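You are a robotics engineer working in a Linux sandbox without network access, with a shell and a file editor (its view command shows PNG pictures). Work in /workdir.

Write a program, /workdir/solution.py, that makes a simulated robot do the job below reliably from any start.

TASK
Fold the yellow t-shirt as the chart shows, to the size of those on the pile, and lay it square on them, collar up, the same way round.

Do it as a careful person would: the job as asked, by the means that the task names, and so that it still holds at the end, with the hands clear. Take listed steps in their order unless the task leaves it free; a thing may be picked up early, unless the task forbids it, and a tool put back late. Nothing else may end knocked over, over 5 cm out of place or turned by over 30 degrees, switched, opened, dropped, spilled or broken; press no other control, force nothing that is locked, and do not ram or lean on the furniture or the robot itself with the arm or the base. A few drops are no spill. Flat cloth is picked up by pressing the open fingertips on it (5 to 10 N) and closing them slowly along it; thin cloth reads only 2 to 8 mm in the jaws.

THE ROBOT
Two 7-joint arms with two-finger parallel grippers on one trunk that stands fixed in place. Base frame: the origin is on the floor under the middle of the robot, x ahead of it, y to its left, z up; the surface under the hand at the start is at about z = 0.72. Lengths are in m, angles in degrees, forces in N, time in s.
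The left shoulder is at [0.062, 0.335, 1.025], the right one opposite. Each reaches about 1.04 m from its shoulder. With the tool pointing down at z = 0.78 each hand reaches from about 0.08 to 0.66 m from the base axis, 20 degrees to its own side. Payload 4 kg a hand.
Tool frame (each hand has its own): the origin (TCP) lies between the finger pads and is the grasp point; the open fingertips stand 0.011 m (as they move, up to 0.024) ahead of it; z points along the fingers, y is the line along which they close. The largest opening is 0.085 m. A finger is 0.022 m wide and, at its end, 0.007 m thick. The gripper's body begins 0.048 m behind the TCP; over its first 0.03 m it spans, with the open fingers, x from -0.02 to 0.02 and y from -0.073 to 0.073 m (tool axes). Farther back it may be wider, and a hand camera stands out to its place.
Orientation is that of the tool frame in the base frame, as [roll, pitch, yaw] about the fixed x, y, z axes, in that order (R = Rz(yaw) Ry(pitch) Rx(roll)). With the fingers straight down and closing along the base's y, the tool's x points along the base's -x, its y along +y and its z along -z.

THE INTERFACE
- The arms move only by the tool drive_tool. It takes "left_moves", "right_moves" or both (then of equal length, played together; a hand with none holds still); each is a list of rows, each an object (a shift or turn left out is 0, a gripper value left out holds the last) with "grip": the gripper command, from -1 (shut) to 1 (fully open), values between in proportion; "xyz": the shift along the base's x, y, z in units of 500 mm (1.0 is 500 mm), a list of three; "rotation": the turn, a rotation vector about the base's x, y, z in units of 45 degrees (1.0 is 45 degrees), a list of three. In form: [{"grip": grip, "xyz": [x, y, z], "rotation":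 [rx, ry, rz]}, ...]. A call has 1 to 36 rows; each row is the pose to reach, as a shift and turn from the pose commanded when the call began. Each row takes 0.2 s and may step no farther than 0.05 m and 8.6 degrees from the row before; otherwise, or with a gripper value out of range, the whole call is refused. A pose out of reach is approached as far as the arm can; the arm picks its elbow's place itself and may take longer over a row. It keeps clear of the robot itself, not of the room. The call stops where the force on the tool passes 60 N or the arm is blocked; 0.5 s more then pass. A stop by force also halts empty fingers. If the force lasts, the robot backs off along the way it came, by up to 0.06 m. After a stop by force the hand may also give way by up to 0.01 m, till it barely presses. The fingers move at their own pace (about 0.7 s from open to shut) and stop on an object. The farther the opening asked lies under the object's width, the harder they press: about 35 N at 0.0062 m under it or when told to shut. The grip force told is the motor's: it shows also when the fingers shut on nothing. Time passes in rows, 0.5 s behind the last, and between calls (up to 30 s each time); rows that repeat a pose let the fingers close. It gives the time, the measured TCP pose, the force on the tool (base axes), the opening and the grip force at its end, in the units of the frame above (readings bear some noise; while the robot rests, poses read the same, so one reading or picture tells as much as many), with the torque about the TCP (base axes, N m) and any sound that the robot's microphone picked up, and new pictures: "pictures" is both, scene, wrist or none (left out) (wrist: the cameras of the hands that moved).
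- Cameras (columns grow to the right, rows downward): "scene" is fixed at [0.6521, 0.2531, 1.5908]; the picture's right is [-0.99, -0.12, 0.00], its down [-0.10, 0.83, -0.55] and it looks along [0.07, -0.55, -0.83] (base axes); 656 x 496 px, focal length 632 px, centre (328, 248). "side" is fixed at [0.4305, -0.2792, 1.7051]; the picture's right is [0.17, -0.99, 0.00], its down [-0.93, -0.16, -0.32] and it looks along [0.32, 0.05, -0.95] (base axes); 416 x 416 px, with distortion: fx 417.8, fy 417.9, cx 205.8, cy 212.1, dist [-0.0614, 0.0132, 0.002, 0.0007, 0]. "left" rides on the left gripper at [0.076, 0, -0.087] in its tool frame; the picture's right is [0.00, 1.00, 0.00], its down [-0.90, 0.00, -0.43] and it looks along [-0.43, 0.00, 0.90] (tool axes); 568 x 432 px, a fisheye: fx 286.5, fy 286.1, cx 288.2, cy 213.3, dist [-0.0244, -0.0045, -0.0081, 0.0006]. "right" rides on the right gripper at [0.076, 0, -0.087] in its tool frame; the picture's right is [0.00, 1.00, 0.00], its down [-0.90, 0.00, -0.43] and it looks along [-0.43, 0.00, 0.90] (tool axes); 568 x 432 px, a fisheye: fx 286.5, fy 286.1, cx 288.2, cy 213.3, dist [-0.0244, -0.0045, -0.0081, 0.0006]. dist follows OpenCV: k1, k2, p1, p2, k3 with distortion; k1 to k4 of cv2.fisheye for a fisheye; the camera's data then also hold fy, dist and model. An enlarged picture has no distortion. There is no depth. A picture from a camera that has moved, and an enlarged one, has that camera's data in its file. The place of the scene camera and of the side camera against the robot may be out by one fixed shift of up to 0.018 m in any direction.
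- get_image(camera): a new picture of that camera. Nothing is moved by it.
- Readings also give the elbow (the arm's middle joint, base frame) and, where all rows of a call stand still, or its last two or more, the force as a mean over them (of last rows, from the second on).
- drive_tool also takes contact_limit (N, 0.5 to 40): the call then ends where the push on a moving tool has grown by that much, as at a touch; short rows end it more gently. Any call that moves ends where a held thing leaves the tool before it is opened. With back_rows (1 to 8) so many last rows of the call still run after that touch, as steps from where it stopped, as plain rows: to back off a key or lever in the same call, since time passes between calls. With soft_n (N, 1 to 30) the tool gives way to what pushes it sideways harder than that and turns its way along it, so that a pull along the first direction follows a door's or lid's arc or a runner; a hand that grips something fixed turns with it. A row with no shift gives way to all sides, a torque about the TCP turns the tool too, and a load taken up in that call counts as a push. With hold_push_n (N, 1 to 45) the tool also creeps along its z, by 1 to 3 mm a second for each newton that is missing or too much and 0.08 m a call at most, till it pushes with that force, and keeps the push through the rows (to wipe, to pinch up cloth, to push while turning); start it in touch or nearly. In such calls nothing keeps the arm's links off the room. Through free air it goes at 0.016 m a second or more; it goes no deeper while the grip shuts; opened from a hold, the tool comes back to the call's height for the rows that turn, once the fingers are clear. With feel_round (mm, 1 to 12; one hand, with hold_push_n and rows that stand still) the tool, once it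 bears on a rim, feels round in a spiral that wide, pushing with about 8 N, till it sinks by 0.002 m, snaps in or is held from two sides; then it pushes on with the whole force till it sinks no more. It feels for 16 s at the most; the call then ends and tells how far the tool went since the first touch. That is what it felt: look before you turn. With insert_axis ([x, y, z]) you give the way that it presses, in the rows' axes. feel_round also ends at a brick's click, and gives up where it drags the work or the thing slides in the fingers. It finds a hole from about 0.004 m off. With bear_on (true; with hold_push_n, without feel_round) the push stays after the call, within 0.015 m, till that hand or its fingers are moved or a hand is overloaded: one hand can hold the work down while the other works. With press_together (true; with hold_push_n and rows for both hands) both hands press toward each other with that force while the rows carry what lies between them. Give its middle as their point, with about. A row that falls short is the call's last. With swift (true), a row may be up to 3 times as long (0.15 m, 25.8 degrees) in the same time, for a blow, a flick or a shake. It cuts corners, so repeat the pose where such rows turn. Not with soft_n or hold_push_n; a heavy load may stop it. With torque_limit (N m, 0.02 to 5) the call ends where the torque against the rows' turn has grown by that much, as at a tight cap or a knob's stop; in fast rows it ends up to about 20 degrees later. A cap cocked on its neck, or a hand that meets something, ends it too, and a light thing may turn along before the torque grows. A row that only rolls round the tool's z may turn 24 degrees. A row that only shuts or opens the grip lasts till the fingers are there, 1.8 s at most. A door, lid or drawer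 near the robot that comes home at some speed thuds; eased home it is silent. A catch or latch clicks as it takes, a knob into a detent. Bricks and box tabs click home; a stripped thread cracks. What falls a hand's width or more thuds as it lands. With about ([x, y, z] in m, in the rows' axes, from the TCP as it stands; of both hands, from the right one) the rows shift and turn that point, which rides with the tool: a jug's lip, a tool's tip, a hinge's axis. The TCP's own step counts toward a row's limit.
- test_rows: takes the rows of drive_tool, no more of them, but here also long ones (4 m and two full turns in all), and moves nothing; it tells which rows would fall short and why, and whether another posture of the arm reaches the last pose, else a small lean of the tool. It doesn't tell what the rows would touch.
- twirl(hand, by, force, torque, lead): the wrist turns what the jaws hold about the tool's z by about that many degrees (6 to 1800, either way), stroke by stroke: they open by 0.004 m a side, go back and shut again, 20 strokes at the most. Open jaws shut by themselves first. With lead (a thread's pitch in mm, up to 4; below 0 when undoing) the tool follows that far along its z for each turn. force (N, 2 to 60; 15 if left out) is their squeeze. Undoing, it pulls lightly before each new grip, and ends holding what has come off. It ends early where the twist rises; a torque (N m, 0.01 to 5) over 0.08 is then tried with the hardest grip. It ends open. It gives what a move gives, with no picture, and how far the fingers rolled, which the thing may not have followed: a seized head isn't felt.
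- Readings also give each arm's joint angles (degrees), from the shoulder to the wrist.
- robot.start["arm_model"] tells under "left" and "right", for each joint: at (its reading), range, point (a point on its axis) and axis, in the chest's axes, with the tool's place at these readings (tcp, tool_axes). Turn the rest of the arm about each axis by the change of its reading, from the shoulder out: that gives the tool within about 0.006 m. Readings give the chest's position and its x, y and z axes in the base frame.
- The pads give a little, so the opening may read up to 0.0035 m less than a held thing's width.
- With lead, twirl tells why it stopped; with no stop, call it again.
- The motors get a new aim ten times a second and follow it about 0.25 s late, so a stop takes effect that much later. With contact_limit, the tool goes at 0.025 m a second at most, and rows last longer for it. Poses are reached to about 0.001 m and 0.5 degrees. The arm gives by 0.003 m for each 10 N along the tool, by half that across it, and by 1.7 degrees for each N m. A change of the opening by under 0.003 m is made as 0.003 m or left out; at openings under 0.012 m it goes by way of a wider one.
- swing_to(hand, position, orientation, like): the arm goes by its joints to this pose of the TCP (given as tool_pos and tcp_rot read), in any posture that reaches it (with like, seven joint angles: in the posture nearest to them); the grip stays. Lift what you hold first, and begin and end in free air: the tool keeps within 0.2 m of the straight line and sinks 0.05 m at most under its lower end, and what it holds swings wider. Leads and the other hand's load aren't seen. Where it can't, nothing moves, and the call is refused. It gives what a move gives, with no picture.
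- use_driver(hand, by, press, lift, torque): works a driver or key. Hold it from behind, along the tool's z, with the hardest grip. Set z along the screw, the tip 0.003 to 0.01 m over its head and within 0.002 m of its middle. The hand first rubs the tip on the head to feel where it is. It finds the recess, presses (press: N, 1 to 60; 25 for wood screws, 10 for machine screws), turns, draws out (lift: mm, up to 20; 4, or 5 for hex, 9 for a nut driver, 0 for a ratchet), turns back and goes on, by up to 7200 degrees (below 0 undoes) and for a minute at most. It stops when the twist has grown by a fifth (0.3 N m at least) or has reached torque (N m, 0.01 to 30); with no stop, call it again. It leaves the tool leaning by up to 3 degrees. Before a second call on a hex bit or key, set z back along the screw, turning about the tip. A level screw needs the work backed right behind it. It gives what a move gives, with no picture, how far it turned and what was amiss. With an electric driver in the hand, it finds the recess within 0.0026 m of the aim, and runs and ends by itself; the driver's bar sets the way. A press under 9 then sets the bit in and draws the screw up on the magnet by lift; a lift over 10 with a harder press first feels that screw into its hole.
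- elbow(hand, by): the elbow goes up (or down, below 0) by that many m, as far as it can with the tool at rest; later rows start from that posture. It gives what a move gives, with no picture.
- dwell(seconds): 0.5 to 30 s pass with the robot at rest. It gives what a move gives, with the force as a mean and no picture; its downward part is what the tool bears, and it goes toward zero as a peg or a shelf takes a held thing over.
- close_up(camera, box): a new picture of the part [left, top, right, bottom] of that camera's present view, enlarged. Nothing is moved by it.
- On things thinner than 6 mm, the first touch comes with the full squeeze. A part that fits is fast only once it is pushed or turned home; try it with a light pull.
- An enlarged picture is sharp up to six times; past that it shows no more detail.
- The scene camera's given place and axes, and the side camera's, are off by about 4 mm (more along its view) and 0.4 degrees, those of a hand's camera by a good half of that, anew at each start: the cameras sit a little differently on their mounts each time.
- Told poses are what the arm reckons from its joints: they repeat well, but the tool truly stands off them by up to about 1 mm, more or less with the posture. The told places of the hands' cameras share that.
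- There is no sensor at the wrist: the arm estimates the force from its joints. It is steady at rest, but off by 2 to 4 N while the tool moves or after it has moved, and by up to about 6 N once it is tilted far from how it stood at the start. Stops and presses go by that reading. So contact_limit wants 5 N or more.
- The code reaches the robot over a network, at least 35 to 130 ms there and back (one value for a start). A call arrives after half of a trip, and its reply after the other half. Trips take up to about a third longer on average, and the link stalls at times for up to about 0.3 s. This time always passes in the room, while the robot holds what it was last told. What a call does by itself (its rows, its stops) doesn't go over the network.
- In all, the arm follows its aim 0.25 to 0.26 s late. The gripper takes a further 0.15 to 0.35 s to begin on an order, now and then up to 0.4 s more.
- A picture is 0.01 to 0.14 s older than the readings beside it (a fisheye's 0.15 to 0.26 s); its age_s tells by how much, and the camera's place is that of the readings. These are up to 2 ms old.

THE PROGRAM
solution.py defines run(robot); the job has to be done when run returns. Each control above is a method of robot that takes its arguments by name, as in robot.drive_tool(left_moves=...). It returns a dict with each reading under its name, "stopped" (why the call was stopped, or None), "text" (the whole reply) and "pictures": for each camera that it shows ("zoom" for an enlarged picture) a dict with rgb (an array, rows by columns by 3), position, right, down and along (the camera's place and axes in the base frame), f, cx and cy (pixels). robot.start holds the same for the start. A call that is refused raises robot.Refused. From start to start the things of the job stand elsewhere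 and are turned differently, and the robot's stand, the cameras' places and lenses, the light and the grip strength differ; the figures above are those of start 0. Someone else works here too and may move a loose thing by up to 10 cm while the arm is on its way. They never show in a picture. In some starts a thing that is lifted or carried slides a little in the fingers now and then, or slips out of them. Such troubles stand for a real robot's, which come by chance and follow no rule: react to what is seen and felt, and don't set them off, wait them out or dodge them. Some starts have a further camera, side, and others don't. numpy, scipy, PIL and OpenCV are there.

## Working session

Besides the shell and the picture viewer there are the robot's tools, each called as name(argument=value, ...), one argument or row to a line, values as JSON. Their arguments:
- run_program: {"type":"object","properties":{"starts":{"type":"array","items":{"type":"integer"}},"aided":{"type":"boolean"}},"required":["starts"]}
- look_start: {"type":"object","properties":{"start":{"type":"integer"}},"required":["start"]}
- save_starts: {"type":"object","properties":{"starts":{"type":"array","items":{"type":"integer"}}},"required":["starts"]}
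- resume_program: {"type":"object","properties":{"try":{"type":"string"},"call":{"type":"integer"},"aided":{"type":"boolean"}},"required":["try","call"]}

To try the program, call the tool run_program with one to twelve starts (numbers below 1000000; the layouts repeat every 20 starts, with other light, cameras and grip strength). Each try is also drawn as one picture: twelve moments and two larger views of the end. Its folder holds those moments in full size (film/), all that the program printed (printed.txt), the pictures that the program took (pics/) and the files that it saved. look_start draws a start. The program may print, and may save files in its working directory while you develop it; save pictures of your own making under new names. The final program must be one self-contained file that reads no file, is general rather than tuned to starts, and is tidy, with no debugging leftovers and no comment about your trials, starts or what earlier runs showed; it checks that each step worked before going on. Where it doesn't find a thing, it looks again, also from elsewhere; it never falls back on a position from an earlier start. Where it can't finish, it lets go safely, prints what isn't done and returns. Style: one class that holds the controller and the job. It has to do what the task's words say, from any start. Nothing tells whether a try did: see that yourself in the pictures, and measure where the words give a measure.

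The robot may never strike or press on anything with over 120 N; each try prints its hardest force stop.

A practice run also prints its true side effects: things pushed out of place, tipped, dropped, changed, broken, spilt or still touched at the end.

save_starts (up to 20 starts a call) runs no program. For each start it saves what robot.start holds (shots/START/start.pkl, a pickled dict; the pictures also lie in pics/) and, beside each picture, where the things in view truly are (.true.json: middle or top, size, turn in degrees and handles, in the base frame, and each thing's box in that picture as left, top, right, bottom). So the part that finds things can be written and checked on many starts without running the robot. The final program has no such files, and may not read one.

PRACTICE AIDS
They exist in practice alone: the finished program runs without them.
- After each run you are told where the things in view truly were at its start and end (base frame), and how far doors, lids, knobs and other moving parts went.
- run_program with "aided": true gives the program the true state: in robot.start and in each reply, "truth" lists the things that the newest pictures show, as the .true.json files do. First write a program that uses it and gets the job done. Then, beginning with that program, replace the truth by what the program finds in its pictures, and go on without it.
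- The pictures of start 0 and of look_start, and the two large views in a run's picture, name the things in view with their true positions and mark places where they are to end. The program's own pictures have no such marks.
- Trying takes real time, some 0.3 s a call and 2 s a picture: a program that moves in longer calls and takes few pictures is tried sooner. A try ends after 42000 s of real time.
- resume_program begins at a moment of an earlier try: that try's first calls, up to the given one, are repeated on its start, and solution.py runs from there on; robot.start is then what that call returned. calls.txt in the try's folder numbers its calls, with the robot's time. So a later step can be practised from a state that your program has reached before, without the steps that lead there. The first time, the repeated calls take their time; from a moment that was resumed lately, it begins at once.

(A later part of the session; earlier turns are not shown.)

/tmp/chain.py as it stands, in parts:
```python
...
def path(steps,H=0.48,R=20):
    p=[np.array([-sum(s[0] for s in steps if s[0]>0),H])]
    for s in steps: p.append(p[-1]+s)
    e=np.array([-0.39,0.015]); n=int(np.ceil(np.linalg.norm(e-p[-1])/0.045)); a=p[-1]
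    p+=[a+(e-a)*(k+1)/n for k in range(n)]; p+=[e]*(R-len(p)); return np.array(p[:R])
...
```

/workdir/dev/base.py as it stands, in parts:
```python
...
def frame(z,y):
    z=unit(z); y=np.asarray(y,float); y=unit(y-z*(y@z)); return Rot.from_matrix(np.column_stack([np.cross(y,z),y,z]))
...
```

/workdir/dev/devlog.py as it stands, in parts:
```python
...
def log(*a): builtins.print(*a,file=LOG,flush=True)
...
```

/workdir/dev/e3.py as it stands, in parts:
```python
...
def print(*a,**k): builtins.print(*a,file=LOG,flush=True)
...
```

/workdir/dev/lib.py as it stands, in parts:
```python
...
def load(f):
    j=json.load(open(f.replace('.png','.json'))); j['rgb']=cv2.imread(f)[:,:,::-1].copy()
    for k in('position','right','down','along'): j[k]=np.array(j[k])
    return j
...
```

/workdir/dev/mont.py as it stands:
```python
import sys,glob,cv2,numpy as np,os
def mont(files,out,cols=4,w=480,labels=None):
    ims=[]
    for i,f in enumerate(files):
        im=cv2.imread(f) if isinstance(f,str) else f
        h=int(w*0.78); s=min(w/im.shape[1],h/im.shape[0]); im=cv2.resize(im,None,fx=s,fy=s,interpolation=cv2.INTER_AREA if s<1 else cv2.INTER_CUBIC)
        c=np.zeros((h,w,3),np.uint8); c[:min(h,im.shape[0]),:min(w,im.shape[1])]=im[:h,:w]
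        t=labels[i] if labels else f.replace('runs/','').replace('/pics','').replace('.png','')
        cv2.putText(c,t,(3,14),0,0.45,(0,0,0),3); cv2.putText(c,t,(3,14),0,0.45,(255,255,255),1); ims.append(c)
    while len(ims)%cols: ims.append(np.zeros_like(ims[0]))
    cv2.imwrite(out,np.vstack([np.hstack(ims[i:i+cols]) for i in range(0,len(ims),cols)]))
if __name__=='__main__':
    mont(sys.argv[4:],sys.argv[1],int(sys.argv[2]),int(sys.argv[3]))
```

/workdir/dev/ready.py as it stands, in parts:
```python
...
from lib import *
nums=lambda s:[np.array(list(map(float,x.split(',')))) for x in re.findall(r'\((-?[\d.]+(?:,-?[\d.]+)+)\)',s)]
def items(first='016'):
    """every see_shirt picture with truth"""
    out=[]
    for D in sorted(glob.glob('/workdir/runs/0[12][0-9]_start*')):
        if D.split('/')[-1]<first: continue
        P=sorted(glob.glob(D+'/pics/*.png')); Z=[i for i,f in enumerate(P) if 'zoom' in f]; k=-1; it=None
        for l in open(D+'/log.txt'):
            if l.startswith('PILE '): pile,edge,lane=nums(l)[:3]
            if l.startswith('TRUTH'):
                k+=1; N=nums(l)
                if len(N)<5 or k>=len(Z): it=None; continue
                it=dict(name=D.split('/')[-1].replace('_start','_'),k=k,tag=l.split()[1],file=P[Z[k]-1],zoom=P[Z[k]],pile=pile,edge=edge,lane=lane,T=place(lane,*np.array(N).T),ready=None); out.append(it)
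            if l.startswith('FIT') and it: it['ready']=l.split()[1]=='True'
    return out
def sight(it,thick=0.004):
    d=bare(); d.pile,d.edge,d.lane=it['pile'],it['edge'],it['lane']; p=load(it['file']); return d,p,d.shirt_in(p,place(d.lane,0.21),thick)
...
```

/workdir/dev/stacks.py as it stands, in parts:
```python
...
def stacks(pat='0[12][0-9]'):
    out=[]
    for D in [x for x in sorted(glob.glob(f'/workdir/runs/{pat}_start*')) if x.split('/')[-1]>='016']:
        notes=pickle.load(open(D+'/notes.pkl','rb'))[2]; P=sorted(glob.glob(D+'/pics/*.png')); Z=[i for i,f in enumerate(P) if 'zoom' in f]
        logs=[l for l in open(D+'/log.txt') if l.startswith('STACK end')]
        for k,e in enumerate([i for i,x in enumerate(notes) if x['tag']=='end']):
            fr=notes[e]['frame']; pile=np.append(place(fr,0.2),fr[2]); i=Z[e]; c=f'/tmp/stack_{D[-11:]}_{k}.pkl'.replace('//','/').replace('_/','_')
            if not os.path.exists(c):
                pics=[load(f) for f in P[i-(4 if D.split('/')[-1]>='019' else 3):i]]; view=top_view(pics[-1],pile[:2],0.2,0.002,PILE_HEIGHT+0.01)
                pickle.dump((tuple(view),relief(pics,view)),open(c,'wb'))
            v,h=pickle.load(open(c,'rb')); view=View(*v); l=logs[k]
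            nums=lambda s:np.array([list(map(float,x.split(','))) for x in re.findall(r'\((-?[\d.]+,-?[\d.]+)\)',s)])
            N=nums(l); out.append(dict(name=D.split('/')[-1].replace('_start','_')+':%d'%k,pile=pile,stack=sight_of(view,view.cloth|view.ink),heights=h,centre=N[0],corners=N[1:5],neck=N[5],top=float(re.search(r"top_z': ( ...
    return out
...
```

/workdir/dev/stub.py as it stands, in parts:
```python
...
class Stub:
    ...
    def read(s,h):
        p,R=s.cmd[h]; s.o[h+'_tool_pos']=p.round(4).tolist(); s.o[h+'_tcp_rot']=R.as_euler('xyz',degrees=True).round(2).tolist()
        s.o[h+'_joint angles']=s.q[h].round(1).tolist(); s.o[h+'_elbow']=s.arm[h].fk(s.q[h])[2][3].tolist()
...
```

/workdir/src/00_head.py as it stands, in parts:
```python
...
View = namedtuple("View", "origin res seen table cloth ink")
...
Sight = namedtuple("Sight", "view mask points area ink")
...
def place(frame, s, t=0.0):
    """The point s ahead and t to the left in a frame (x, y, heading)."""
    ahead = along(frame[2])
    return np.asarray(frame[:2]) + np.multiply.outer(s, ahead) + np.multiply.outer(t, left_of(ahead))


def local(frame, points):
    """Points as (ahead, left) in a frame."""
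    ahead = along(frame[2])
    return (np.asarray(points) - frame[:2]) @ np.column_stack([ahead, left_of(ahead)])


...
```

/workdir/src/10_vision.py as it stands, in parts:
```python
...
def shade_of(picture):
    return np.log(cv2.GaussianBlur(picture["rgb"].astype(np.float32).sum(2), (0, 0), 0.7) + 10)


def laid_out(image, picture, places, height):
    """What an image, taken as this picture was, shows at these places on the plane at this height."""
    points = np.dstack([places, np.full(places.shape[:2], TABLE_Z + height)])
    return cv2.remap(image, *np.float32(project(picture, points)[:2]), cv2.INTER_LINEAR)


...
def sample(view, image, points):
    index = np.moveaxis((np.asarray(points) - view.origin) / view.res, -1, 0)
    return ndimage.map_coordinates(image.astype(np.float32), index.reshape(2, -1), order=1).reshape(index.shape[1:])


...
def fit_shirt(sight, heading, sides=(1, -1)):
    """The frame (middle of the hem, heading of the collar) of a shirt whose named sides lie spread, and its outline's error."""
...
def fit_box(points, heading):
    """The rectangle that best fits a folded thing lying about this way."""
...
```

```bash
cd /workdir && cat dev/detail.py; cat dev/ed.py; cat dev/dry.py; nproc; free -g
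```

```text
import glob,os,re,sys,shutil
for D in glob.glob(f'/workdir/runs/{sys.argv[1]}_start*'):
    if os.path.exists(D+'/detail'): continue
    os.makedirs(D+'/detail'); Z=sorted(glob.glob(D+'/pics/*zoom*.png'))
    for l in open(D+'/log.txt'):
        if l.startswith('DETAIL'):
            f=Z[int(l.split()[1])-1]
            for g in glob.glob(f[:-4]+'.*'): shutil.move(g,D+'/detail/')
def sub(f,a,b,n=1):
    f='/workdir/'+f; s=open(f).read(); assert s.count(a)>=1,(f,a); open(f,'w').write(s.replace(a,b) if n==0 else s.replace(a,b,n))
def between(f,a,b,new):
    f='/workdir/'+f; s=open(f).read(); i=s.index(a); j=s.index(b,i) if b else len(s); open(f,'w').write(s[:i]+new+s[j:])
H,V,M,U,S,F,J,D='src/00_head.py','src/10_vision.py','src/20_motion.py','src/30_survey.py','src/40_spread.py','src/50_fold.py','src/60_job.py','dev/devlog.py'
import sys,glob; sys.path.insert(0,'/workdir/dev')
from stub import *
import dataset as ds
def recorded(run):
    I=[i for i in pickle.load(open('/tmp/items.pkl','rb')) if run+'/' in i['file']]; out={}
    for it in I:
        sh=ds.sight(it)[2]; out[it['tag']]=(ds.local(it['lane'],sh.points),None if sh.ink is None else ds.local(it['lane'],sh.ink))
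    return out
REC=recorded(os.environ.get('REC','015_start51'))
def survey_pics(n):
    D=[d for r in('016','015','014','013','011','010','009','008') for k in (n%20,n%20+20,n%20+40) for d in glob.glob(f'/workdir/runs/{r}_start{k}')][0]
    P=sorted(f for f in glob.glob(D+'/pics/*.png') if '000_' not in f and 'zoom' not in f and 'scene' not in f)
    return P[:2] if '008_' in D else P[:4]
def synth(n,g):
    SF=g['ShirtFolder']; place=g['place']; k=[0]; P=[loadpic(f) for f in survey_pics(n)]; mt=SF.map_table; heap=[]
    so=g['sight_of']
    def map_table(self,pics):
        g['sight_of']=lambda v,c:(heap.append(so(v,c)),heap[-1])[1]; ok=mt(self,P); g['sight_of']=so; return ok
    SF.map_table=map_table
    def mk(pts,ink,middle):
        o=np.asarray(middle)-0.45; m=np.zeros((451,451),bool); ij=np.round((pts-o)/0.002).astype(int).clip(0,450); m[ij[:,0],ij[:,1]]=1; m=g['morph'](m,cv2.MORPH_CLOSE,3)
        return so(g['View'](o,0.002,m|True,~m,m,m&False),m)._replace(ink=ink)
    def box(l,w): return np.stack(np.meshgrid(np.arange(-l/2,l/2,0.001),np.arange(-w/2,w/2,0.001)),-1).reshape(-1,2)
    def shirt_in(self,p,middle,thick):
        k[0]+=1; L=self.lane
        def rec(tag,f=lambda P:P):
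            P,ink=REC[tag]; return mk(place(L,*f(P).T),None if ink is None else place(L,*ink),middle)
        if getattr(self,'did','')=='slide' and k[0]==2: k[0]=1; self.did=''; P=heap[-1].points; return mk(P-P.mean(0)+place(L,0.15,0.025),None,middle)
        if k[0]==1: return mk(heap[-1].points,None,middle)
        if k[0]<=4: return rec('HTF'[k[0]-2])
        fr=g['fit_shirt'](rec('F'),L[2])[0]; Q=g['local'](fr,rec('F').points)
        who=sys._getframe(1).f_code.co_name; who=g['caller'](('shirt_in','see_shirt'))
        if who=='fold_side':
            cuts.append(last[0]); keep=np.ones(len(Q),bool)
            for side,ends in cuts: keep&=~((side*Q[:,1]>0.092)&((len(ends)==2)|((Q[:,0]>0.14)==(ends[0][0]>0.2))))
            return mk(place(fr,*Q[keep].T),None,middle)
        if who=='collar_end': return mk(place(fr,*(Q[np.abs(Q[:,1])<0.092]-(0.17,0)).T),None,middle)
        if who=='fold': return mk(place(fr,*(box(0.217,0.184)+(0.155,0)).T),None,middle)
        return mk(place(self.turning_place(),*box(0.217,0.184).T),None,middle)
    cuts=[]; last=[None]; ps=SF.plan_side
    def plan_side(self,frame,side,lie,ends,bite): o=ps(self,frame,side,lie,ends,bite); last[0]=(side,ends); return o
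    SF.plan_side=plan_side
    SF.shirt_in=shirt_in
    SF.find_pile_again=lambda self:self.see_pile(); SF.lies_square=SF.lies_square if os.environ.get('SQ') else lambda *a:True
    seen=[0]
    def see_stack(self):
        self.see_pile(); seen[0]+=1; B=box(.21,.19)[::4] if g['caller'](('see_stack',))=='stack' else box(.01,.01)
        return g["Stack"](mk(place(self.pile,*box(.22,.19).T),self.pile[:2],self.pile[:2]),B,np.full(len(B),.012),None if os.environ.get('SQ') else np.array([.1,0]))
    SF.see_stack=see_stack
    g["MOST_FOLDINGS"]=int(os.environ.get("FOLDINGS",1))
if __name__=='__main__':
  for n in map(int,sys.argv[1:]):
    os.makedirs(f'/tmp/x_start{n}',exist_ok=True); os.chdir(f'/tmp/x_start{n}'); g={}
    exec(compile(open('/workdir/solution.py').read(),'solution.py','exec'),g); synth(n,g); r=Stub(n,survey_pics(n)[:1]); g['run'](r)
    print(n,'t %.0f emin %.2f gap %.3f at %.0f'%(r.o['clock'],r.emin,r.gap,r.gap_at),r.notes[:2],len(r.notes),[l.strip()[:150] for l in open('log.txt') if 'SETB' in l or 'Error' in l][:3],[l.split('LANE')[1][:52] for l in open('log.txt') if 'LANE' in l][:1],flush=True)
2
               total        used        free      shared  buff/cache   available
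Mem:               3           0           3           0           0           3
Swap:              0           0           0
```

```bash
cd /workdir && cat dev/lib.py; cat > /tmp/c2.py <<'EOF'
import sys; sys.path.insert(0,'/workdir/dev')
from ready import *
O=pickle.load(open('/tmp/col.pkl','rb'))
ts=np.arange(-0.15,0.1501,0.002)
PR=[];IM=[]
for o in O:
    s=Sight(View(*o['sight'][0]),*o['sight'][1:]); fr=o['fr']
    S,T=np.meshgrid(np.arange(0.33,0.48,0.001),ts+o['neck'][1],indexing='ij')
    m=sample(s.view,s.mask,place(fr,S,T))
    prof=0.33+0.001*m.sum(0); PR.append(prof-o['neck'][0])
    p=load(o['it']['file']); S,T=np.meshgrid(np.arange(0.05,-0.08,-0.001)+o['neck'][0],np.arange(0.13,-0.13,-0.001)+o['neck'][1],indexing='ij')
    sh=laid_out(shade_of(p),p,place(fr,S,T),0.004); IM.append(sh-np.median(sh[80:]))
PR=np.array(PR); np.set_printoptions(linewidth=200)
for q in (10,50,90): print(q,np.round(1000*np.percentile(PR,q,axis=0)[::3]).astype(int))
print(np.round(1000*ts[::3]).astype(int))
print('neck s',np.mean([o['neck'][0] for o in O]),np.std([o['neck'][0] for o in O]))
M=np.median(IM,0); im=np.clip(128+M*600,0,255).astype('u1')
rows=[cv2.resize(im,None,fx=4,fy=4)]
a=np.full((400,1040),255,'u1')
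for pr in PR: cv2.polylines(a,[np.column_stack([520-4000*ts,100-4000*pr]).astype(np.int32)],False,100,1)
cv2.imwrite('/tmp/a.png',np.vstack(rows+[a]))
EOF
python3 /tmp/c2.py
```

```text
import glob,json,pickle,sys,time,re,os
for f in sorted(glob.glob('/workdir/src/[0-8]*.py')): pass
exec(''.join(open(f).read() for f in sorted(glob.glob('/workdir/src/[0-8]*.py'))))
sys.path.insert(0,'/workdir/dev')
from mont import mont
np.set_printoptions(suppress=True,linewidth=200,precision=3)
def load(f):
    j=json.load(open(f.replace('.png','.json'))); j['rgb']=cv2.imread(f)[:,:,::-1].copy()
    for k in('position','right','down','along'): j[k]=np.array(j[k])
    return j
def rgbview(p,centre,half,res,height=0.002):
    o=np.asarray(centre,float)-half; st=np.arange(round(2*half/res)+1)*res
    x,y=np.meshgrid(o[0]+st,o[1]+st,indexing='ij'); c,r,seen=project(p,np.dstack([x,y,np.full_like(x,TABLE_Z+height)]))
    return cv2.remap(p['rgb'][:,:,::-1].copy(),c.astype('f4'),r.astype('f4'),cv2.INTER_CUBIC)
def poly(im,view,pts,col,closed=True,th=1):
    cv2.polylines(im,[np.round(16*(np.asarray(pts)-view.origin)/view.res).astype(np.int32)[:,::-1].copy()],closed,col,th,cv2.LINE_AA,4)
def upright(im): return im[::-1,::-1].copy()
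def bare():
    d=ShirtFolder.__new__(ShirtFolder); return d
def layout(n):
    for D in sorted(glob.glob('/workdir/runs/*_start*'))[::-1]:
        if int(D.split('start')[1])%20==n and os.path.exists(D+'/log.txt'):
            L=[l for l in open(D+'/log.txt') if l.startswith('PILE ') and 'LANE' in l]
            if L:
                d=bare(); d.pile,d.edge,d.lane=[np.array(list(map(float,x.split(',')))) for x in re.findall(r'\(([^)]*)\)',L[0])[:3]]; return d
10 [-52 -49 -45 -43 -41 -39 -36 -33 -31 -28 -26 -22 -19 -17 -15 -13 -11  -8  -4  -1  -1  -3  -4  -5  -5  -5  -5  -5  -4  -3  -2   1   3   5   1  -2  -5  -8 -10 -13 -15 -18 -20 -22 -25 -29 -31 -35 -37
 -40 -43]
50 [-39 -37 -35 -33 -31 -29 -26 -25 -22 -20 -17 -14 -12  -9  -7  -4   0   4   6   6   5   3   2   1   0  -1   0   0   1   1   3   5   8  11  10   8   4   2   0  -3  -4  -6  -8 -10 -13 -16 -18 -20 -23
 -26 -30]
90 [-25 -24 -22 -20 -19 -17 -15 -12 -10  -8  -5  -3   0   3   6   9  14  15  13  10  10   9   7   5   4   4   4   4   6   7   9  11  15  18  17  15  12   9   8   5   3   2  -1  -2  -5  -7 -10 -12 -15
 -17 -20]
[-150 -144 -138 -132 -126 -120 -114 -108 -102  -96  -90  -84  -78  -72  -66  -60  -54  -48  -42  -36  -30  -24  -18  -12   -6    0    6   12   18   24   30   36   42   48   54   60   66   72   78
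   84   90   96  102  108  114  120  126  132  138  144  150]
neck s 0.4326923136676243 0.005453082139601797
```

View /tmp/a.png

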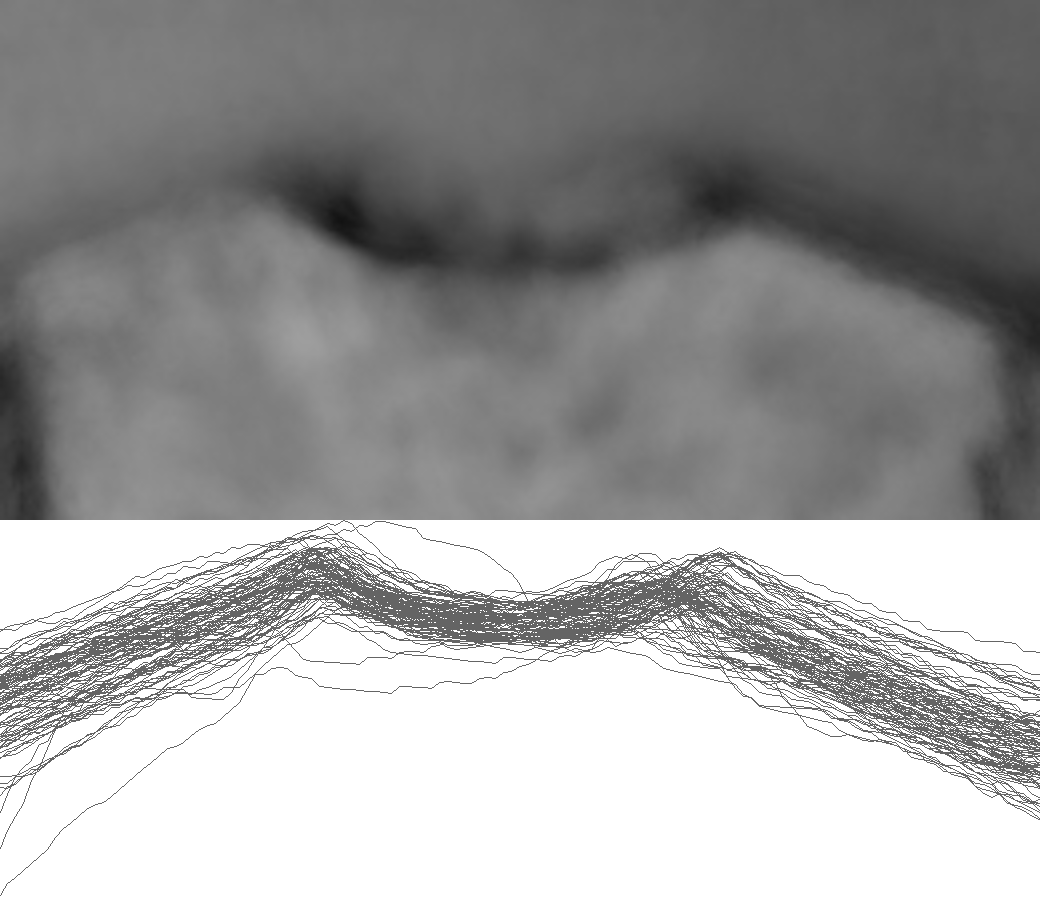

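```bash
cd /workdir && cat > /tmp/c3.py <<'EOF'
import sys; sys.path.insert(0,'/workdir/dev')
from ready import *
O=pickle.load(open('/tmp/col.pkl','rb'))
def neck_of(s,fr,span=0.08,G=([0,0.025,0.046,0.08],[0,0.0025,0.009,-0.007])):
    across=np.arange(-0.12,0.1201,0.001)
    m=sample(s.view,s.mask,place(fr,*np.meshgrid(np.arange(0.35,0.48,0.001),across,indexing='ij')))
    top=0.001*m.sum(0); best=[]
    for t in np.arange(-0.04,0.0401,0.001):
        near=np.abs(across-t)<span
        x=across[near]-t; r=top[near]-np.interp(np.abs(x),*G)
        r=r-np.polyval(np.polyfit(x,r,1),x)
        best.append((np.sqrt(np.mean(r**2)),t))
    return min(best)
SS=[Sight(View(*o['sight'][0]),*o['sight'][1:]) for o in O]
for span in (.06,.07,.08):
    R=np.array([(*neck_of(s,o['fr'],span),o['neck'][1],o['it']['ready']) for s,o in zip(SS,O)])
    e=R[:,1]-R[:,2]; print(span,'mean %.1f sd %.1f'%(1000*e.mean(),1000*e.std()),'ready: %.1f %.1f'%(1000*e[R[:,3]>0].mean(),1000*e[R[:,3]>0].std()),np.round(1000*np.sort(e)[[0,1,2,3,-4,-3,-2,-1]]))
    print([(o['it']['name'],o['it']['ready'],round(1000*r[0],1),round(1000*x)) for o,r,x in zip(O,R,e) if abs(x-e.mean())>.007 or r[0]>.003])
EOF
python3 /tmp/c3.py; python3 /tmp/nk.py
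```

```text
0.06 mean 3.3 sd 10.5 ready: 4.4 6.4 [-71. -27. -12. -11.  17.  17.  18.  19.]
[('016_25', True, np.float64(2.5), 16), ('017_41', False, np.float64(1.7), 17), ('017_41', True, np.float64(2.7), 13), ('017_48', True, np.float64(2.3), 12), ('017_53', True, np.float64(1.8), 13), ('018_61', False, np.float64(2.7), -5), ('018_61', True, np.float64(3.1), -1), ('018_64', False, np.float64(3.1), -1), ('018_64', True, np.float64(3.7), -2), ('018_69', False, np.float64(2.8), -71), ('018_69', False, np.float64(3.1), 8), ('018_73', True, np.float64(2.8), 11), ('018_83', False, np.float64(3.0), -7), ('019_167', True, np.float64(2.0), 12), ('019_167', False, np.float64(2.7), -8), ('019_62', True, np.float64(1.5), 12), ('019_66', True, np.float64(1.6), 11), ('019_74', False, np.float64(4.2), 6), ('019_78', True, np.float64(1.6), 14), ('019_78', True, np.float64(3.2), -5), ('019_89', True, np.float64(3.6), -1), ('020_103', False, np.float64(4.3), -7), ('020_103', True, np.float64(3.1), 5), ('020_70', False, np.float64(2.1), 15), ('020_72', True, np.float64(1.8), 13), ('020_75', True, np.float64(2.9), -11), ('020_79', False, np.float64(3.1), -11), ('020_79', True, np.float64(2.6), -12), ('020_94', True, np.float64(1.6), -4), ('021_100', False, np.float64(2.2), 18), ('021_102', True, np.float64(3.2), 4), ('021_104', False, np.float64(1.6), 12), ('021_105', True, np.float64(3.6), 4), ('021_106', False, np.float64(3.8), -27), ('021_106', False, np.float64(2.1), -8), ('021_106', True, np.float64(2.2), 17), ('021_109', False, np.float64(3.6), 6), ('021_109', False, np.float64(1.9), 13), ('021_109', False, np.float64(1.8), 11), ('021_109', False, np.float64(2.1), 11), ('021_109', True, np.float64(2.3), 13), ('021_114', False, np.float64(2.9), 19), ('021_114', True, np.float64(1.3),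 15), ('021_116', False, np.float64(3.4), 11), ('021_117', True, np.float64(1.9), 11), ('021_123', False, np.float64(1.9), -5)]
0.07 mean 3.7 sd 10.3 ready: 4.8 5.8 [-72. -27.  -9.  -9.  17.  17.  18.  22.]
[('016_25', True, np.float64(3.0), 17), ('016_63', True, np.float64(2.2), -3), ('017_41', False, np.float64(2.0), 18), ('017_41', True, np.float64(2.5), 13), ('017_48', True, np.float64(2.2), 12), ('017_53', True, np.float64(2.0), 14), ('018_61', False, np.float64(2.8), -9), ('018_61', True, np.float64(3.0), 0), ('018_64', False, np.float64(3.4), 1), ('018_64', True, np.float64(3.8), 0), ('018_69', False, np.float64(2.7), -72), ('018_69', False, np.float64(3.2), 5), ('018_73', True, np.float64(2.8), 12), ('018_83', False, np.float64(3.1), -9), ('019_167', True, np.float64(1.9), 13), ('019_167', False, np.float64(3.8), 4), ('019_62', True, np.float64(1.6), 13), ('019_66', True, np.float64(1.7), 12), ('019_74', False, np.float64(5.7), 5), ('019_78', True, np.float64(1.7), 14), ('019_78', True, np.float64(3.9), 4), ('019_89', True, np.float64(3.6), -3), ('020_103', False, np.float64(4.0), -7), ('020_103', True, np.float64(3.3), 4), ('020_70', False, np.float64(2.2), 15), ('020_72', True, np.float64(2.3), 14), ('020_75', True, np.float64(3.2), -2), ('020_79', False, np.float64(3.8), -2), ('020_79', True, np.float64(2.9), -4), ('020_94', True, np.float64(1.7), -4), ('021_100', False, np.float64(2.5), 22), ('021_102', True, np.float64(3.3), 2), ('021_104', False, np.float64(1.7), 13), ('021_105', True, np.float64(3.4), 4), ('021_106', False, np.float64(3.9), -27), ('021_109', False, np.float64(3.5), 5), ('021_109', False, np.float64(2.0), 12), ('021_109', False, np.float64(1.8), 11), ('021_109', False, np.float64(2.1), 11), ('021_109', True, np.float64(2.5), 13), ('021_114',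 False, np.float64(2.9), 17), ('021_114', True, np.float64(1.3), 16), ('021_116', False, np.float64(3.6), 9), ('021_117', True, np.float64(2.5), 12), ('021_123', False, np.float64(2.1), -4), ('021_123', False, np.float64(1.8), -5)]
0.08 mean 4.0 sd 10.0 ready: 4.8 5.9 [-73. -12.  -8.  -7.  16.  17.  18.  25.]
[('016_25', True, np.float64(3.1), 17), ('016_63', True, np.float64(2.1), -3), ('017_41', False, np.float64(2.2), 18), ('017_41', True, np.float64(2.4), 13), ('017_48', True, np.float64(2.1), 12), ('017_53', True, np.float64(2.3), 16), ('018_61', False, np.float64(2.9), -12), ('018_64', False, np.float64(3.4), 2), ('018_64', True, np.float64(3.9), 0), ('018_69', False, np.float64(2.9), -73), ('018_69', False, np.float64(3.2), 6), ('018_73', True, np.float64(2.6), 12), ('018_83', False, np.float64(3.1), -8), ('019_167', True, np.float64(1.8), 13), ('019_167', False, np.float64(4.0), 4), ('019_62', True, np.float64(1.9), 13), ('019_66', True, np.float64(1.7), 12), ('019_74', False, np.float64(5.8), 4), ('019_78', True, np.float64(1.7), 14), ('019_78', True, np.float64(4.0), 4), ('019_89', True, np.float64(3.5), -4), ('020_103', False, np.float64(3.8), -7), ('020_103', True, np.float64(3.2), 5), ('020_70', False, np.float64(2.1), 15), ('020_72', True, np.float64(2.3), 14), ('020_75', True, np.float64(3.3), -2), ('020_79', False, np.float64(3.9), -2), ('020_79', True, np.float64(2.8), -4), ('020_94', True, np.float64(1.7), -4), ('021_100', False, np.float64(3.0), 25), ('021_102', True, np.float64(3.2), 2), ('021_104', False, np.float64(1.6), 13), ('021_105', True, np.float64(3.2), 4), ('021_106', False, np.float64(4.3), 14), ('021_109', False, np.float64(3.4), 4), ('021_109', False, np.float64(2.0), 12), ('021_109', True, np.float64(2.4), 13), ('021_114', False, np.float64(2.9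), 16), ('021_114', True, np.float64(1.3), 16), ('021_116', False, np.float64(3.6), 9), ('021_117', True, np.float64(2.7), 12), ('021_123', False, np.float64(2.0), -4), ('021_123', False, np.float64(1.7), -5), ('021_123', True, np.float64(1.9), -3)]
019_167  err 7.3 | fit neck   -3 hem -156  137 slv  153 -204 | strip  -13  186 | packet  -16   -3 | stack   -9   -5
019_62   err 7.1 | fit neck   10 hem -139  153 slv  158 -222 | strip   -1  181 | packet   -6    2 | stack    8   -1
019_65   err 6.8 | fit neck   -2 hem -150  148 slv  168 -153 | strip   -8  184 | packet   -3    2 | stack   -2    1
019_66   err 5.4 | fit neck   -5 hem -145  139 slv  205 -156 | strip  -31  188 | packet  -37  -30 | stack  -47  -45
019_71   err 6.5 | fit neck   18 hem -160  133 slv  158 -184 | strip   15  192 | packet   14   11 | stack    4    4
019_74   err 6.6 | fit neck   -3 hem -161  155 slv  161 -180 | strip  -13  198 | packet  -20  -13 | stack  -18  -18
019_78   err 7.8 | fit neck   -5 hem -148  154 slv  177 -209 | strip  -20  207 | packet  -15  -13 | stack  -21  -16
019_89   err 5.5 | fit neck   -3 hem -150  150 slv  132 -185 | strip    4  188 | packet   -5    7 | stack   -2    6
020_103  err 3.4 | fit neck    2 hem -157  154 slv  218 -133 | strip    0  205 | packet   -5   -4 | stack    6    6
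020_68   err 6.8 | fit neck   -5 hem -142  138 slv  168 -176 | strip  -11  180 | packet  -11   -2 | stack   -6   -9
020_70   err 7.7 | fit neck    2 hem -158  150 slv  171 -169 | strip   -3  165 | packet   -4    3 | stack   12   14
020_72   err 6.0 | fit neck  -11 hem -161  147 slv  213 -183 | strip   -9  193 | packet  -10   -0 | stack    1    2
020_75   err 5.9 | fit neck   -7 hem -157  146 slv  143 -188 | strip   -4  187 | packet  -14   -9 | stack   -8  -12
020_75   err 8.1 | fit neck   13 hem -114  147 slv  181 -208 | strip   18  176 | packet    3   14 | stack    5   14
020_79   err 5.8 | fit neck  -10 hem -151  147 slv  189 -169 | strip   -7  196 | packet   -6   -8 | stack  -10   -9
020_79   err 6.5 | fit neck    4 hem -145  153 slv  186 -170 | strip   -0  177 | packet   -4    4 | stack   -7   -8
020_94   err 5.6 | fit neck    2 hem -151  158 slv  167 -204 | strip   11  193 | packet   10   13 | stack   13   11
020_97   err 6.7 | fit neck   -9 hem -151  137 slv  189 -184 | strip  -23  190 | packet  -15   -7 | stack   -5   -6
021_100  err 7.4 | fit neck   -3 hem -161  144 slv  163 -168 | strip   -4  178 | packet   -7   -4 | stack    4   -6
021_101  err 5.7 | fit neck   -0 hem -147  155 slv  176 -176 | strip   -5  181 | packet   -3   -0 | stack    5    2
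021_102  err 7.3 | fit neck   -8 hem -144  139 slv  139 -206 | strip  -10  186 | packet  -12   -8 | stack   -5   -4
021_104  err 7.3 | fit neck  -19 hem -151  149 slv  192 -180 | strip  -35  185 | packet  -35  -26 | stack  -28  -40
021_105  err 6.9 | fit neck  -28 hem -127  124 slv  184 -163 | strip  -36  186 | packet  -30  -32 | stack  -36  -44
021_106  err 7.9 | fit neck  -12 hem -165  148 slv  168 -173 | strip  -36  172 | packet  -32  -25 | stack  -16  -17
021_109  err 5.2 | fit neck  -11 hem -145  137 slv  118 -169 | strip  -12  193 | packet  -14   -8 | stack  -10   -6
021_115  err 7.8 | fit neck  -22 hem -158  143 slv  140 -231 | strip  -23  183 | packet  -27  -19 | stack  -28  -32
021_117  err 7.0 | fit neck  -11 hem -137  129 slv  144 -141 | strip  -14  200 | packet  -14   -5 | stack    3    0
021_123  err 5.9 | fit neck   -2 hem -151  150 slv  188 -161 | strip   -2  182 | packet   -3   -8 | stack   14    8
```

```bash
cd /workdir && cat > /tmp/c4.py <<'EOF'
import sys; sys.path.insert(0,'/workdir/dev')
from ready import *
exec(open('/tmp/c3.py').read().split("SS=")[0].split("from ready import *")[1])
SS=[Sight(View(*o['sight'][0]),*o['sight'][1:]) for o in O]
R=np.array([(*neck_of(s,o['fr'],.08),o['neck'][1],o['T'][:2,1].mean(),'left' in o['it']['file']) for s,o in zip(SS,O) if o['it']['ready']])
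print(len(R)); A=np.column_stack([R[:,1],np.ones(len(R))]); c=np.linalg.lstsq(A,R[:,2],rcond=None)[0]; print(c*[1,1000],1000*np.std(R[:,2]-A@c),1000*R[:,2].std())
for cam in (0,1):
    k=R[:,4]==cam; print(cam,k.sum(),1000*np.mean((R[:,1]-R[:,2])[k]),1000*np.std((R[:,1]-R[:,2])[k]),'hem',1000*R[k,3].mean(),1000*R[k,3].std())
print(np.corrcoef(R[:,1]-R[:,2],R[:,3]))
# the strip stage
I=items('019'); rows=[]
for a,b in zip(I,I[1:]):
    if a['ready']: d,p,s=sight(a); fr=fit_shirt(s,d.lane[2])[0]; n0=neck_of(s,fr); t0=local(fr,a['T'][4])[1]
    if a['tag']=='side' and b['tag']=='hem':
        d,p,s=sight(a,0.007); box=fit_box(s.points,fr[2]); top=box.points[np.abs(box.points[:,1])<.06,0].max(); f2=np.append(place(box.frame,top-.445),box.frame[2])
        n=neck_of(s,f2,.07); t=local(f2,a['T'][4])[1]; rows.append((n[1]-t,n0[1]-t0)); print(a['name'],'first rms %.1f det %.0f true %.0f | strip rms %.1f det %.0f true %.0f'%tuple(1000*np.array([*n0,t0,*n,t])))
print(1000*np.mean(rows,0),1000*np.std(rows,0),np.corrcoef(np.array(rows).T))
EOF
python3 /tmp/c4.py
```

```text
58
[ 0.817 -4.459] 5.738341103714302 8.681020694252434
0 20 4.551960083539663 6.378938671265176 hem -1.1713167494406385 4.251807555486497
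1 38 4.93645746846583 5.6618628035983285 hem -2.3518654611426713 5.905250467098248
[[ 1.    -0.268]
 [-0.268  1.   ]]
019_167 first rms 1.8 det 6 true -7 | strip rms 1.9 det 0 true -13
019_62 first rms 1.9 det 24 true 11 | strip rms 1.6 det 8 true -2
019_65 first rms 1.5 det -1 true -4 | strip rms 1.2 det -5 true -8
019_66 first rms 1.7 det 5 true -7 | strip rms 1.7 det -21 true -31
019_71 first rms 2.4 det 16 true 18 | strip rms 2.3 det 15 true 15
019_74 first rms 1.1 det -3 true -6 | strip rms 1.2 det -11 true -13
019_78 first rms 1.7 det 5 true -9 | strip rms 1.9 det -5 true -20
019_89 first rms 3.5 det -9 true -5 | strip rms 3.9 det -5 true 4
020_103 first rms 3.2 det 5 true -0 | strip rms 3.4 det 5 true -0
020_68 first rms 1.9 det 5 true -5 | strip rms 1.7 det -2 true -11
020_70 first rms 2.8 det 4 true -2 | strip rms 2.4 det 4 true -3
020_72 first rms 2.3 det 2 true -12 | strip rms 2.1 det 5 true -9
020_75 first rms 1.3 det -5 true -10 | strip rms 1.5 det -1 true -4
020_75 first rms 3.3 det 12 true 14 | strip rms 3.5 det 13 true 18
020_79 first rms 1.8 det 2 true -7 | strip rms 1.6 det 1 true -7
020_79 first rms 2.8 det 2 true 6 | strip rms 2.5 det -3 true -0
020_94 first rms 1.7 det 1 true 5 | strip rms 1.3 det 10 true 11
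020_97 first rms 1.2 det 0 true -7 | strip rms 1.5 det -14 true -23
021_100 first rms 2.8 det -2 true -2 | strip rms 2.4 det -4 true -4
021_101 first rms 1.7 det 0 true -1 | strip rms 1.8 det -3 true -5
021_102 first rms 3.2 det -7 true -9 | strip rms 2.2 det -7 true -11
021_104 first rms 1.4 det -15 true -17 | strip rms 4.0 det -19 true -34
021_105 first rms 3.2 det -23 true -27 | strip rms 4.9 det -19 true -36
021_106 first rms 2.4 det -3 true -11 | strip rms 2.7 det -21 true -36
021_109 first rms 2.4 det 2 true -11 | strip rms 3.3 det 1 true -12
021_114 first rms 1.3 det 21 true 5 | strip rms 1.4 det -4 true -17
021_115 first rms 2.8 det -15 true -18 | strip rms 3.7 det -13 true -23
021_117 first rms 2.7 det 4 true -8 | strip rms 2.7 det -1 true -14
021_123 first rms 1.9 det -5 true -2 | strip rms 2.2 det -6 true -2
[6.439 5.387] [6.923 6.21 ] [[1.    0.803]
 [0.803 1.   ]]
```

```bash
cd /workdir && grep -h -A14 '^TRANSFER' runs/021_start106/log.txt | cut -c1-330 | head -40; grep -h '^STACK' runs/021_start106/log.txt | cut -c1-500
```

```text
TRANSFER l (.032,.063) h0.016 f-87 s(-2,-31) r (.039,-.061) h0.016 f-87 s(-1,7)
GRIPS r f-92 s(6,14) l f-92 s(4,-26)
 approach 16r 22s t=237 R(.572,-.043,.756) F(-1,-0,1) w85.1 J(25,49,3,90,-24,33,-96) L(.575,.075,.752) F(3,-4,1) w82.9 J(-13,61,-46,94,30,28,56)
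 pinch 12r 254s t=241 R(.613,-.043,.731) F(-3,0,13) w8.0 J(24,53,3,83,-24,34,-95) L(.615,.070,.728) F(5,-0,8) w8.0 J(-12,65,-46,86,30,32,60)
 turn_over 26r 362s t=247 L(.518,-.294,.960) F(4,-3,-1) w7.3 J(38,54,-36,45,25,62,5) R(.568,-.407,.958) F(-1,0,2) w7.7 J(-14,37,3,67,-12,85,-49)
 turn_over 12r 215s t=250 L(.679,-.224,.784) F(4,-4,2) w7.7 J(23,74,-41,40,24,48,26) R(.729,-.337,.781) F(-2,2,6) w7.7 J(-2,66,6,40,-11,78,-60)
 turn_over 8r 152s t=252 L(.734,-.192,.834) F(4,-1,1) w28.3 J(21,72,-40,36,24,49,29) R(.789,-.318,.832) F(-1,-0,2) w27.6 J(-0,61,6,41,-12,69,-60)
 look_from 13r 50s t=256 R(.579,-.209,.999) F(-2,0,2) w84.7 J(11,16,-7,100,12,39,-22) L(.593,.242,1.040) F(2,-2,0) w84.7 J(-8,27,-28,74,14,72,-10)
DETAIL 11
 look_from 5r 10s t=260 R(.482,-.304,.996) F(0,1,1) w84.7 J(-2,-1,-5,126,-0,22,1) L(.567,.146,1.041) F(2,-3,1) w84.7 J(1,28,-32,74,17,72,-12)
DETAIL 12
 look_from 5r 8s t=264 R(.589,-.388,1.000) F(-1,1,2) w84.7 J(-10,16,0,101,-9,39,19) L(.550,.101,1.041) F(1,-2,-0) w84.7 J(5,28,-33,74,17,72,-13)
DETAIL 13
 look_from 4r 7s t=267 R(.584,-.300,1.058) F(-1,-1,2) w84.7 J(3,12,0,95,-0,48,0) L(.569,.151,1.040) F(2,-1,-0) w84.7 J(1,28,-31,74,16,72,-12)
DETAIL 14
STACK end centre (-.000,-.004) corners ['(.108,.076)', '(-.088,.096)', '(-.105,-.075)', '(.095,-.093)'] neck (.111,.017) {'top_z': 0.808, 'lies_open': 0.26} [('(-.006,.002)', 0), ('(.005,-.004)', -2)]
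STACK end centre (-.000,-.004) corners ['(.133,.061)', '(-.088,.096)', '(-.106,-.075)', '(.093,-.095)'] neck (.109,.017) {'top_z': 0.794, 'lies_open': 0.26} [('(-.005,.002)', 0), ('(.005,-.004)', -2)]
STACK cleared centre (.114,.271) corners ['(.146,.429)', '(.045,.169)', '(.146,.161)', '(.217,.320)'] neck (.161,.268) {'top_z': 0.787, 'lies_open': 0.23} [('(-.006,.001)', 0), ('(.005,-.004)', -2)]
```

```bash
cd /workdir && cat > /tmp/pl.py <<'EOF'
import sys; sys.path.insert(0,'/workdir/dev')
from lib import *
nums=lambda s:[np.array(list(map(float,x.split(',')))) for x in re.findall(r'\((-?[\d.]+(?:,-?[\d.]+)+)\)',s)]
R=[]
for D in sorted(glob.glob('/workdir/runs/0[12][0-9]_start*')):
    if D.split('/')[-1]<'019': continue
    r=None
    for l in open(D+'/log.txt'):
        if l.startswith('PILE '): lane=nums(l)[2]
        if l.startswith('TRUTH'): N=nums(l); T=place(lane,*np.array(N).T)
        if l.startswith('PACKET'): pk=nums(l); Tp=local(pk[0],T)
        if l.startswith('PILE2'): pile=nums(l)[0]
        if l.startswith('TRANSFER'): r=dict(name=D.split('/')[-1].replace('_start','_'),pk=pk,Tp=Tp,tr=nums(l),h=re.findall(r'h(0\.\d+)',l),w=[],st=[],ov=[],pile=pile)
        if r and l.startswith(' pinch') and not r['w']: r['w']=list(map(float,re.findall(r' w([\d.]+)',l))); r['grip']=local(pk[0],np.array([n[:2] for n in nums(l) if len(n)==3 and .7<n[2]<.8 and n[0]%1]))
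        if r and l.startswith('STACK end'): r['st'].append(nums(l)); r['top']=r.get('top',[])+[float(re.search(r"top_z': ([\d.]+)",l).group(1))]
        if r and l.startswith('OVER') and 'edges' in l:
            r['ov'].append(nums(l))
            if len(r['ov'])==1: R.append(r)
        if l.startswith('PILE ') : r=None
for r in R:
    if not r['st']: continue
    f=lambda *a:' '.join('%4.0f'%(1000*x) for x in a)
    S=r['st'][0]; L=r['st'][-1]; C=np.array(S[1:5]); CL=np.array(L[1:5]); pc=S[-1]
    # pinch position from the fold, in the packet frame (fold at -L/2)
    hang=r['grip'][:,0]+r['pk'][1][0]/2
    print(r['name'].ljust(8),'L,W',f(*r['pk'][1]),'hang',f(*hang),'neck-grip',f(r['Tp'][4][0]-r['grip'][:,0].mean()),'end',f(r['tr'][0][0],r['tr'][2][0]),'w',r['w'],'| back',f(*C[1:3,0]),'front',f(*C[[0,3],0]),'neck',f(S[5][0],L[5][0]),'pile',f(pc[0]),'beh',r['ov'][0][2][:2] if len(r['ov'][0][2])==8 else r['ov'][0][1][:2],r['top'])
EOF
python3 /tmp/pl.py
```

```text
020_103  L,W  227  208 hang  157  157 neck-grip   75 end   14   39 w [7.6, 8.5] | back  -74 -100 front  121   85 neck   44  111 pile   14 beh [-13. -16.] [0.818, 0.8]
020_68   L,W  222  180 hang  156  158 neck-grip   63 end   32   38 w [8.7, 7.2] | back -110   93 front -109   87 neck   81   84 pile   15 beh [4. 3.] [0.802, 0.796]
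020_70   L,W  212  167 hang  146  148 neck-grip   60 end   22   28 w [10.8, 8.6] | back -102   95 front -111   90 neck   81   81 pile   11 beh [-8.  1.] [0.807, 0.793]
020_72   L,W  214  196 hang  149  149 neck-grip   65 end   23   31 w [10.2, 8.3] | back -109   84 front -101  104 neck   77   77 pile   13 beh [-8. -6.] [0.797]
020_75   L,W  230  188 hang  160  156 neck-grip   71 end   39   32 w [4.9, 13.3] | back  -91   91 front -106   85 neck   53   94 pile    9 beh [-10. -11.] [0.811, 0.806, 0.805]
020_75   L,W  222  170 hang  156  159 neck-grip   61 end   37   31 w [9.9, 8.1] | back  -97   90 front -117   88 neck   91   91 pile   11 beh [-4. -0.] [0.799]
020_79   L,W  230  201 hang  156  158 neck-grip   72 end   31   39 w [25.5, 7.2] | back -102  -97 front   72  100 neck   90  105 pile   21 beh [-8. -5.] [0.82, 0.795]
020_79   L,W  228  174 hang  155  156 neck-grip   67 end   32   38 w [7.2, 7.5] | back -112  -97 front   82   91 neck   87   87 pile   21 beh [-3. -1.] [0.803]
020_94   L,W  228  190 hang  159  160 neck-grip   68 end   39   32 w [8.1, 8.3] | back -118   83 front -110   85 neck   93   93 pile    6 beh [-13.  -1.] [0.808]
020_97   L,W  237  199 hang  157  156 neck-grip   80 end   32   39 w [8.8, 8.3] | back  -98   97 front  -92   71 neck  110  116 pile   14 beh [-2. -7.] [0.815, 0.811]
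021_100  L,W  230  179 hang  155  157 neck-grip   74 end   24   39 w [8.9, 6.7] | back  -79  106 front  -67  122 neck  119  119 pile   11 beh [-23. -31.] [0.81]
021_101  L,W  229  180 hang  157  156 neck-grip   69 end   32   39 w [8.5, 8.5] | back -102 -117 front   96   69 neck   61   94 pile   12 beh [ 3. -1.] [0.826, 0.796]
021_102  L,W  224  193 hang  157  158 neck-grip   64 end   32   39 w [8.9, 5.9] | back -109   91 front -108   92 neck   90   91 pile    6 beh [-6. -5.] [0.804, 0.794]
021_104  L,W  234  185 hang  156  157 neck-grip   77 end   15   39 w [9.9, 6.9] | back  -89   92 front  -94   91 neck   86   86 pile   10 beh [-16. -14.] [0.809]
021_105  L,W  227  184 hang  158  156 neck-grip   63 end   32   39 w [7.9, 6.7] | back -115   87 front  -95  100 neck   90   90 pile   13 beh [ 2. -7.] [0.808]
021_106  L,W  232  176 hang  157  159 neck-grip   72 end   32   39 w [8.0, 8.0] | back  -88 -105 front  108   95 neck  111  109 pile    5 beh [ -9. -14.] [0.808, 0.794]
021_109  L,W  228  193 hang  159  157 neck-grip   72 end   39   32 w [5.1, 7.6] | back -108 -100 front   72   79 neck   80  103 pile    9 beh [-7.  0.] [0.825, 0.795]
021_115  L,W  222  181 hang  157  158 neck-grip   57 end   38   32 w [6.1, 7.6] | back  -93   88 front -110   99 neck   73   73 pile   11 beh [-5.  1.] [0.805]
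021_117  L,W  231  204 hang  158  155 neck-grip   71 end   31   39 w [7.7, 8.0] | back  -96   98 front  -88   95 neck   67  113 pile   14 beh [-10. -12.] [0.814, 0.798, 0.797]
021_123  L,W  225  177 hang  155  155 neck-grip   72 end   15   38 w [8.8, 9.2] | back  -82  -92 front  123   71 neck   91   97 pile    7 beh [-16. -19.] [0.824, 0.794]
```

```bash
cd /workdir && cat >> /tmp/pl.py <<'EOF'
print()
for r in R:
    if not r['st']: continue
    S=r['st'][0]; L=r['st'][-1]; C=np.sort(np.array(L[1:5])[:,0]); hang=r['grip'][:,0]+r['pk'][1][0]/2
    print(r['name'].ljust(8),'L',f(r['pk'][1][0]),'end',f(r['tr'][0][0],r['tr'][2][0]),'| back',f(*C[:2]),'front',f(*C[2:]),'neck',f(S[5][0],L[5][0]),'centre',f(S[0][0],L[0][0]),'pile',f(S[-2][0],S[-1][0]),'| lat',f(L[0][1],S[-2][1],S[-1][1]),'slant',r['tr'][1],r['tr'][3])
EOF
python3 /tmp/pl.py | tail -20; grep -h "folded" runs/021_start106/*.txt | head -5 | cut -c1-600; ls runs/021_start106; python3 - <<'EOF'
import json,glob
f=sorted(glob.glob('/workdir/shots/*/pics/*scene.true.json')+glob.glob('/workdir/shots/*/*scene.true.json'))[:1]
print(f, open(f[0]).read()[:2500] if f else '')
EOF
```

```text
020_103  L  227 end   14   39 | back -100  -74 front   84  121 neck   44  111 centre    1    3 pile    1   14 | lat    9    0   -5 slant [ 62. -26.] [-12.  14.]
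020_68   L  222 end   32   38 | back -111 -110 front   88   93 neck   81   84 centre  -15  -15 pile    6   15 | lat    1    1   -6 slant [ 29. -28.] [-8. 13.]
020_70   L  212 end   22   28 | back -112 -102 front   90   95 neck   81   81 centre  -12  -12 pile    0   11 | lat   -2    1  -10 slant [ 23. -38.] [-9. 13.]
020_72   L  214 end   23   31 | back -109 -101 front   84  104 neck   77   77 centre  -11  -11 pile    2   13 | lat    1   -1  -16 slant [ 13. -26.] [-2. 15.]
020_75   L  230 end   39   32 | back -108  -93 front   94   95 neck   53   94 centre  -17  -18 pile   -0    9 | lat   12   -0   -8 slant [-7. 32.] [ 13. -12.]
020_75   L  222 end   37   31 | back -117  -97 front   88   90 neck   91   91 centre  -18  -18 pile    2   11 | lat   -3   -2  -10 slant [-2. 28.] [12. -9.]
020_79   L  230 end   31   39 | back  -96  -96 front  104  112 neck   90  105 centre   -6   -3 pile    8   21 | lat    3    1   -5 slant [ -8. -27.] [-11.  13.]
020_79   L  228 end   32   38 | back -112  -97 front   82   91 neck   87   87 centre  -15  -15 pile    8   21 | lat    4    1   -4 slant [ -8. -27.] [-11.  13.]
020_94   L  228 end   39   32 | back -118 -110 front   83   85 neck   93   93 centre  -17  -17 pile   -1    6 | lat    0    1   -4 slant [-11.  25.] [ 13. -10.]
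020_97   L  237 end   32   39 | back  -93  -87 front   70  113 neck  110  116 centre   -5   -1 pile    4   14 | lat   -8   -1  -14 slant [ 42. -19.] [-11.  15.]
021_100  L  230 end   24   39 | back  -79  -67 front  106  122 neck  119  119 centre   14   14 pile    0   11 | lat   16    1   -8 slant [ 51. -39.] [-0. 12.]
021_101  L  229 end   32   39 | back -105 -101 front   98  105 neck   61   94 centre  -14  -10 pile   -1   12 | lat    3   -1   -5 slant [ 25. -41.] [-11.  15.]
021_102  L  224 end   32   39 | back -110 -108 front   76   90 neck   90   91 centre  -13  -13 pile   -4    6 | lat   -1   -3  -14 slant [  7. -27.] [ 5. 15.]
021_104  L  234 end   15   39 | back  -94  -89 front   91   92 neck   86   86 centre   -4   -4 pile   -1   10 | lat    5   -3  -16 slant [ 59. -20.] [-11.  15.]
021_105  L  227 end   32   39 | back -115  -95 front   87  100 neck   90   90 centre  -12  -12 pile    0   13 | lat    5    1   -2 slant [ 36. -28.] [-11.  15.]
021_106  L  232 end   32   39 | back -106  -88 front   93  133 neck  111  109 centre   -0   -0 pile   -6    5 | lat   -4    2   -4 slant [ -2. -31.] [-1.  7.]
021_109  L  228 end   39   32 | back -105  -99 front   98  109 neck   80  103 centre  -11   -9 pile   -3    9 | lat   -4   -1   -6 slant [18. 22.] [ -9. -16.]
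021_115  L  222 end   38   32 | back -110  -93 front   88   99 neck   73   73 centre  -17  -17 pile    2   11 | lat   -1   -3  -11 slant [-6. 33.] [12. -9.]
021_117  L  231 end   31   39 | back  -96  -80 front  104  119 neck   67  113 centre    3    8 pile    0   14 | lat    3   -4    1 slant [ 39. -18.] [-11.  15.]
021_123  L  225 end   15   38 | back  -87  -82 front  101  123 neck   91   97 centre    3    6 pile   -6    7 | lat   10    1   -5 slant [ 62. -26.] [-12.  14.]
calls.txt
detail
film
film.png
log.txt
notes.pkl
pics
printed.txt
solution.py
['/workdir/shots/0/pics/000_scene.true.json'] {"time_s": 0.0, "things": [{"name": "yellow t-shirt", "centre": [0.665, -0.122, 0.746], "corners": [[0.715, -0.019, 0.728], [0.56, -0.07, 0.725], [0.585, -0.185, 0.743], [0.749, -0.227, 0.727]], "top_z": 0.793, "own_corners": [[0.681, -0.131, 0.721], [0.656, -0.069, 0.721], [0.64, -0.03, 0.725], [0.719, -0.205, 0.721]], "lies_open": 0.24, "neck": [0.682, -0.008, 0.721], "box": [289, 288, 419, 464]}, {"name": "folded yellow t-shirt", "centre": [0.693, -0.445, 0.751], "size": [0.189, 0.229, 0.021], "yaw": -105.0, "tilt": 0, "foot_top_z": [0.741, 0.762], "box": [275, 130, 419, 235]}, {"name": "folded yellow t-shirt", "centre": [0.701, -0.457, 0.73], "size": [0.189, 0.229, 0.021], "yaw": -107.0, "tilt": 0, "foot_top_z": [0.718, 0.742], "box": [274, 185, 387, 239]}]}
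```

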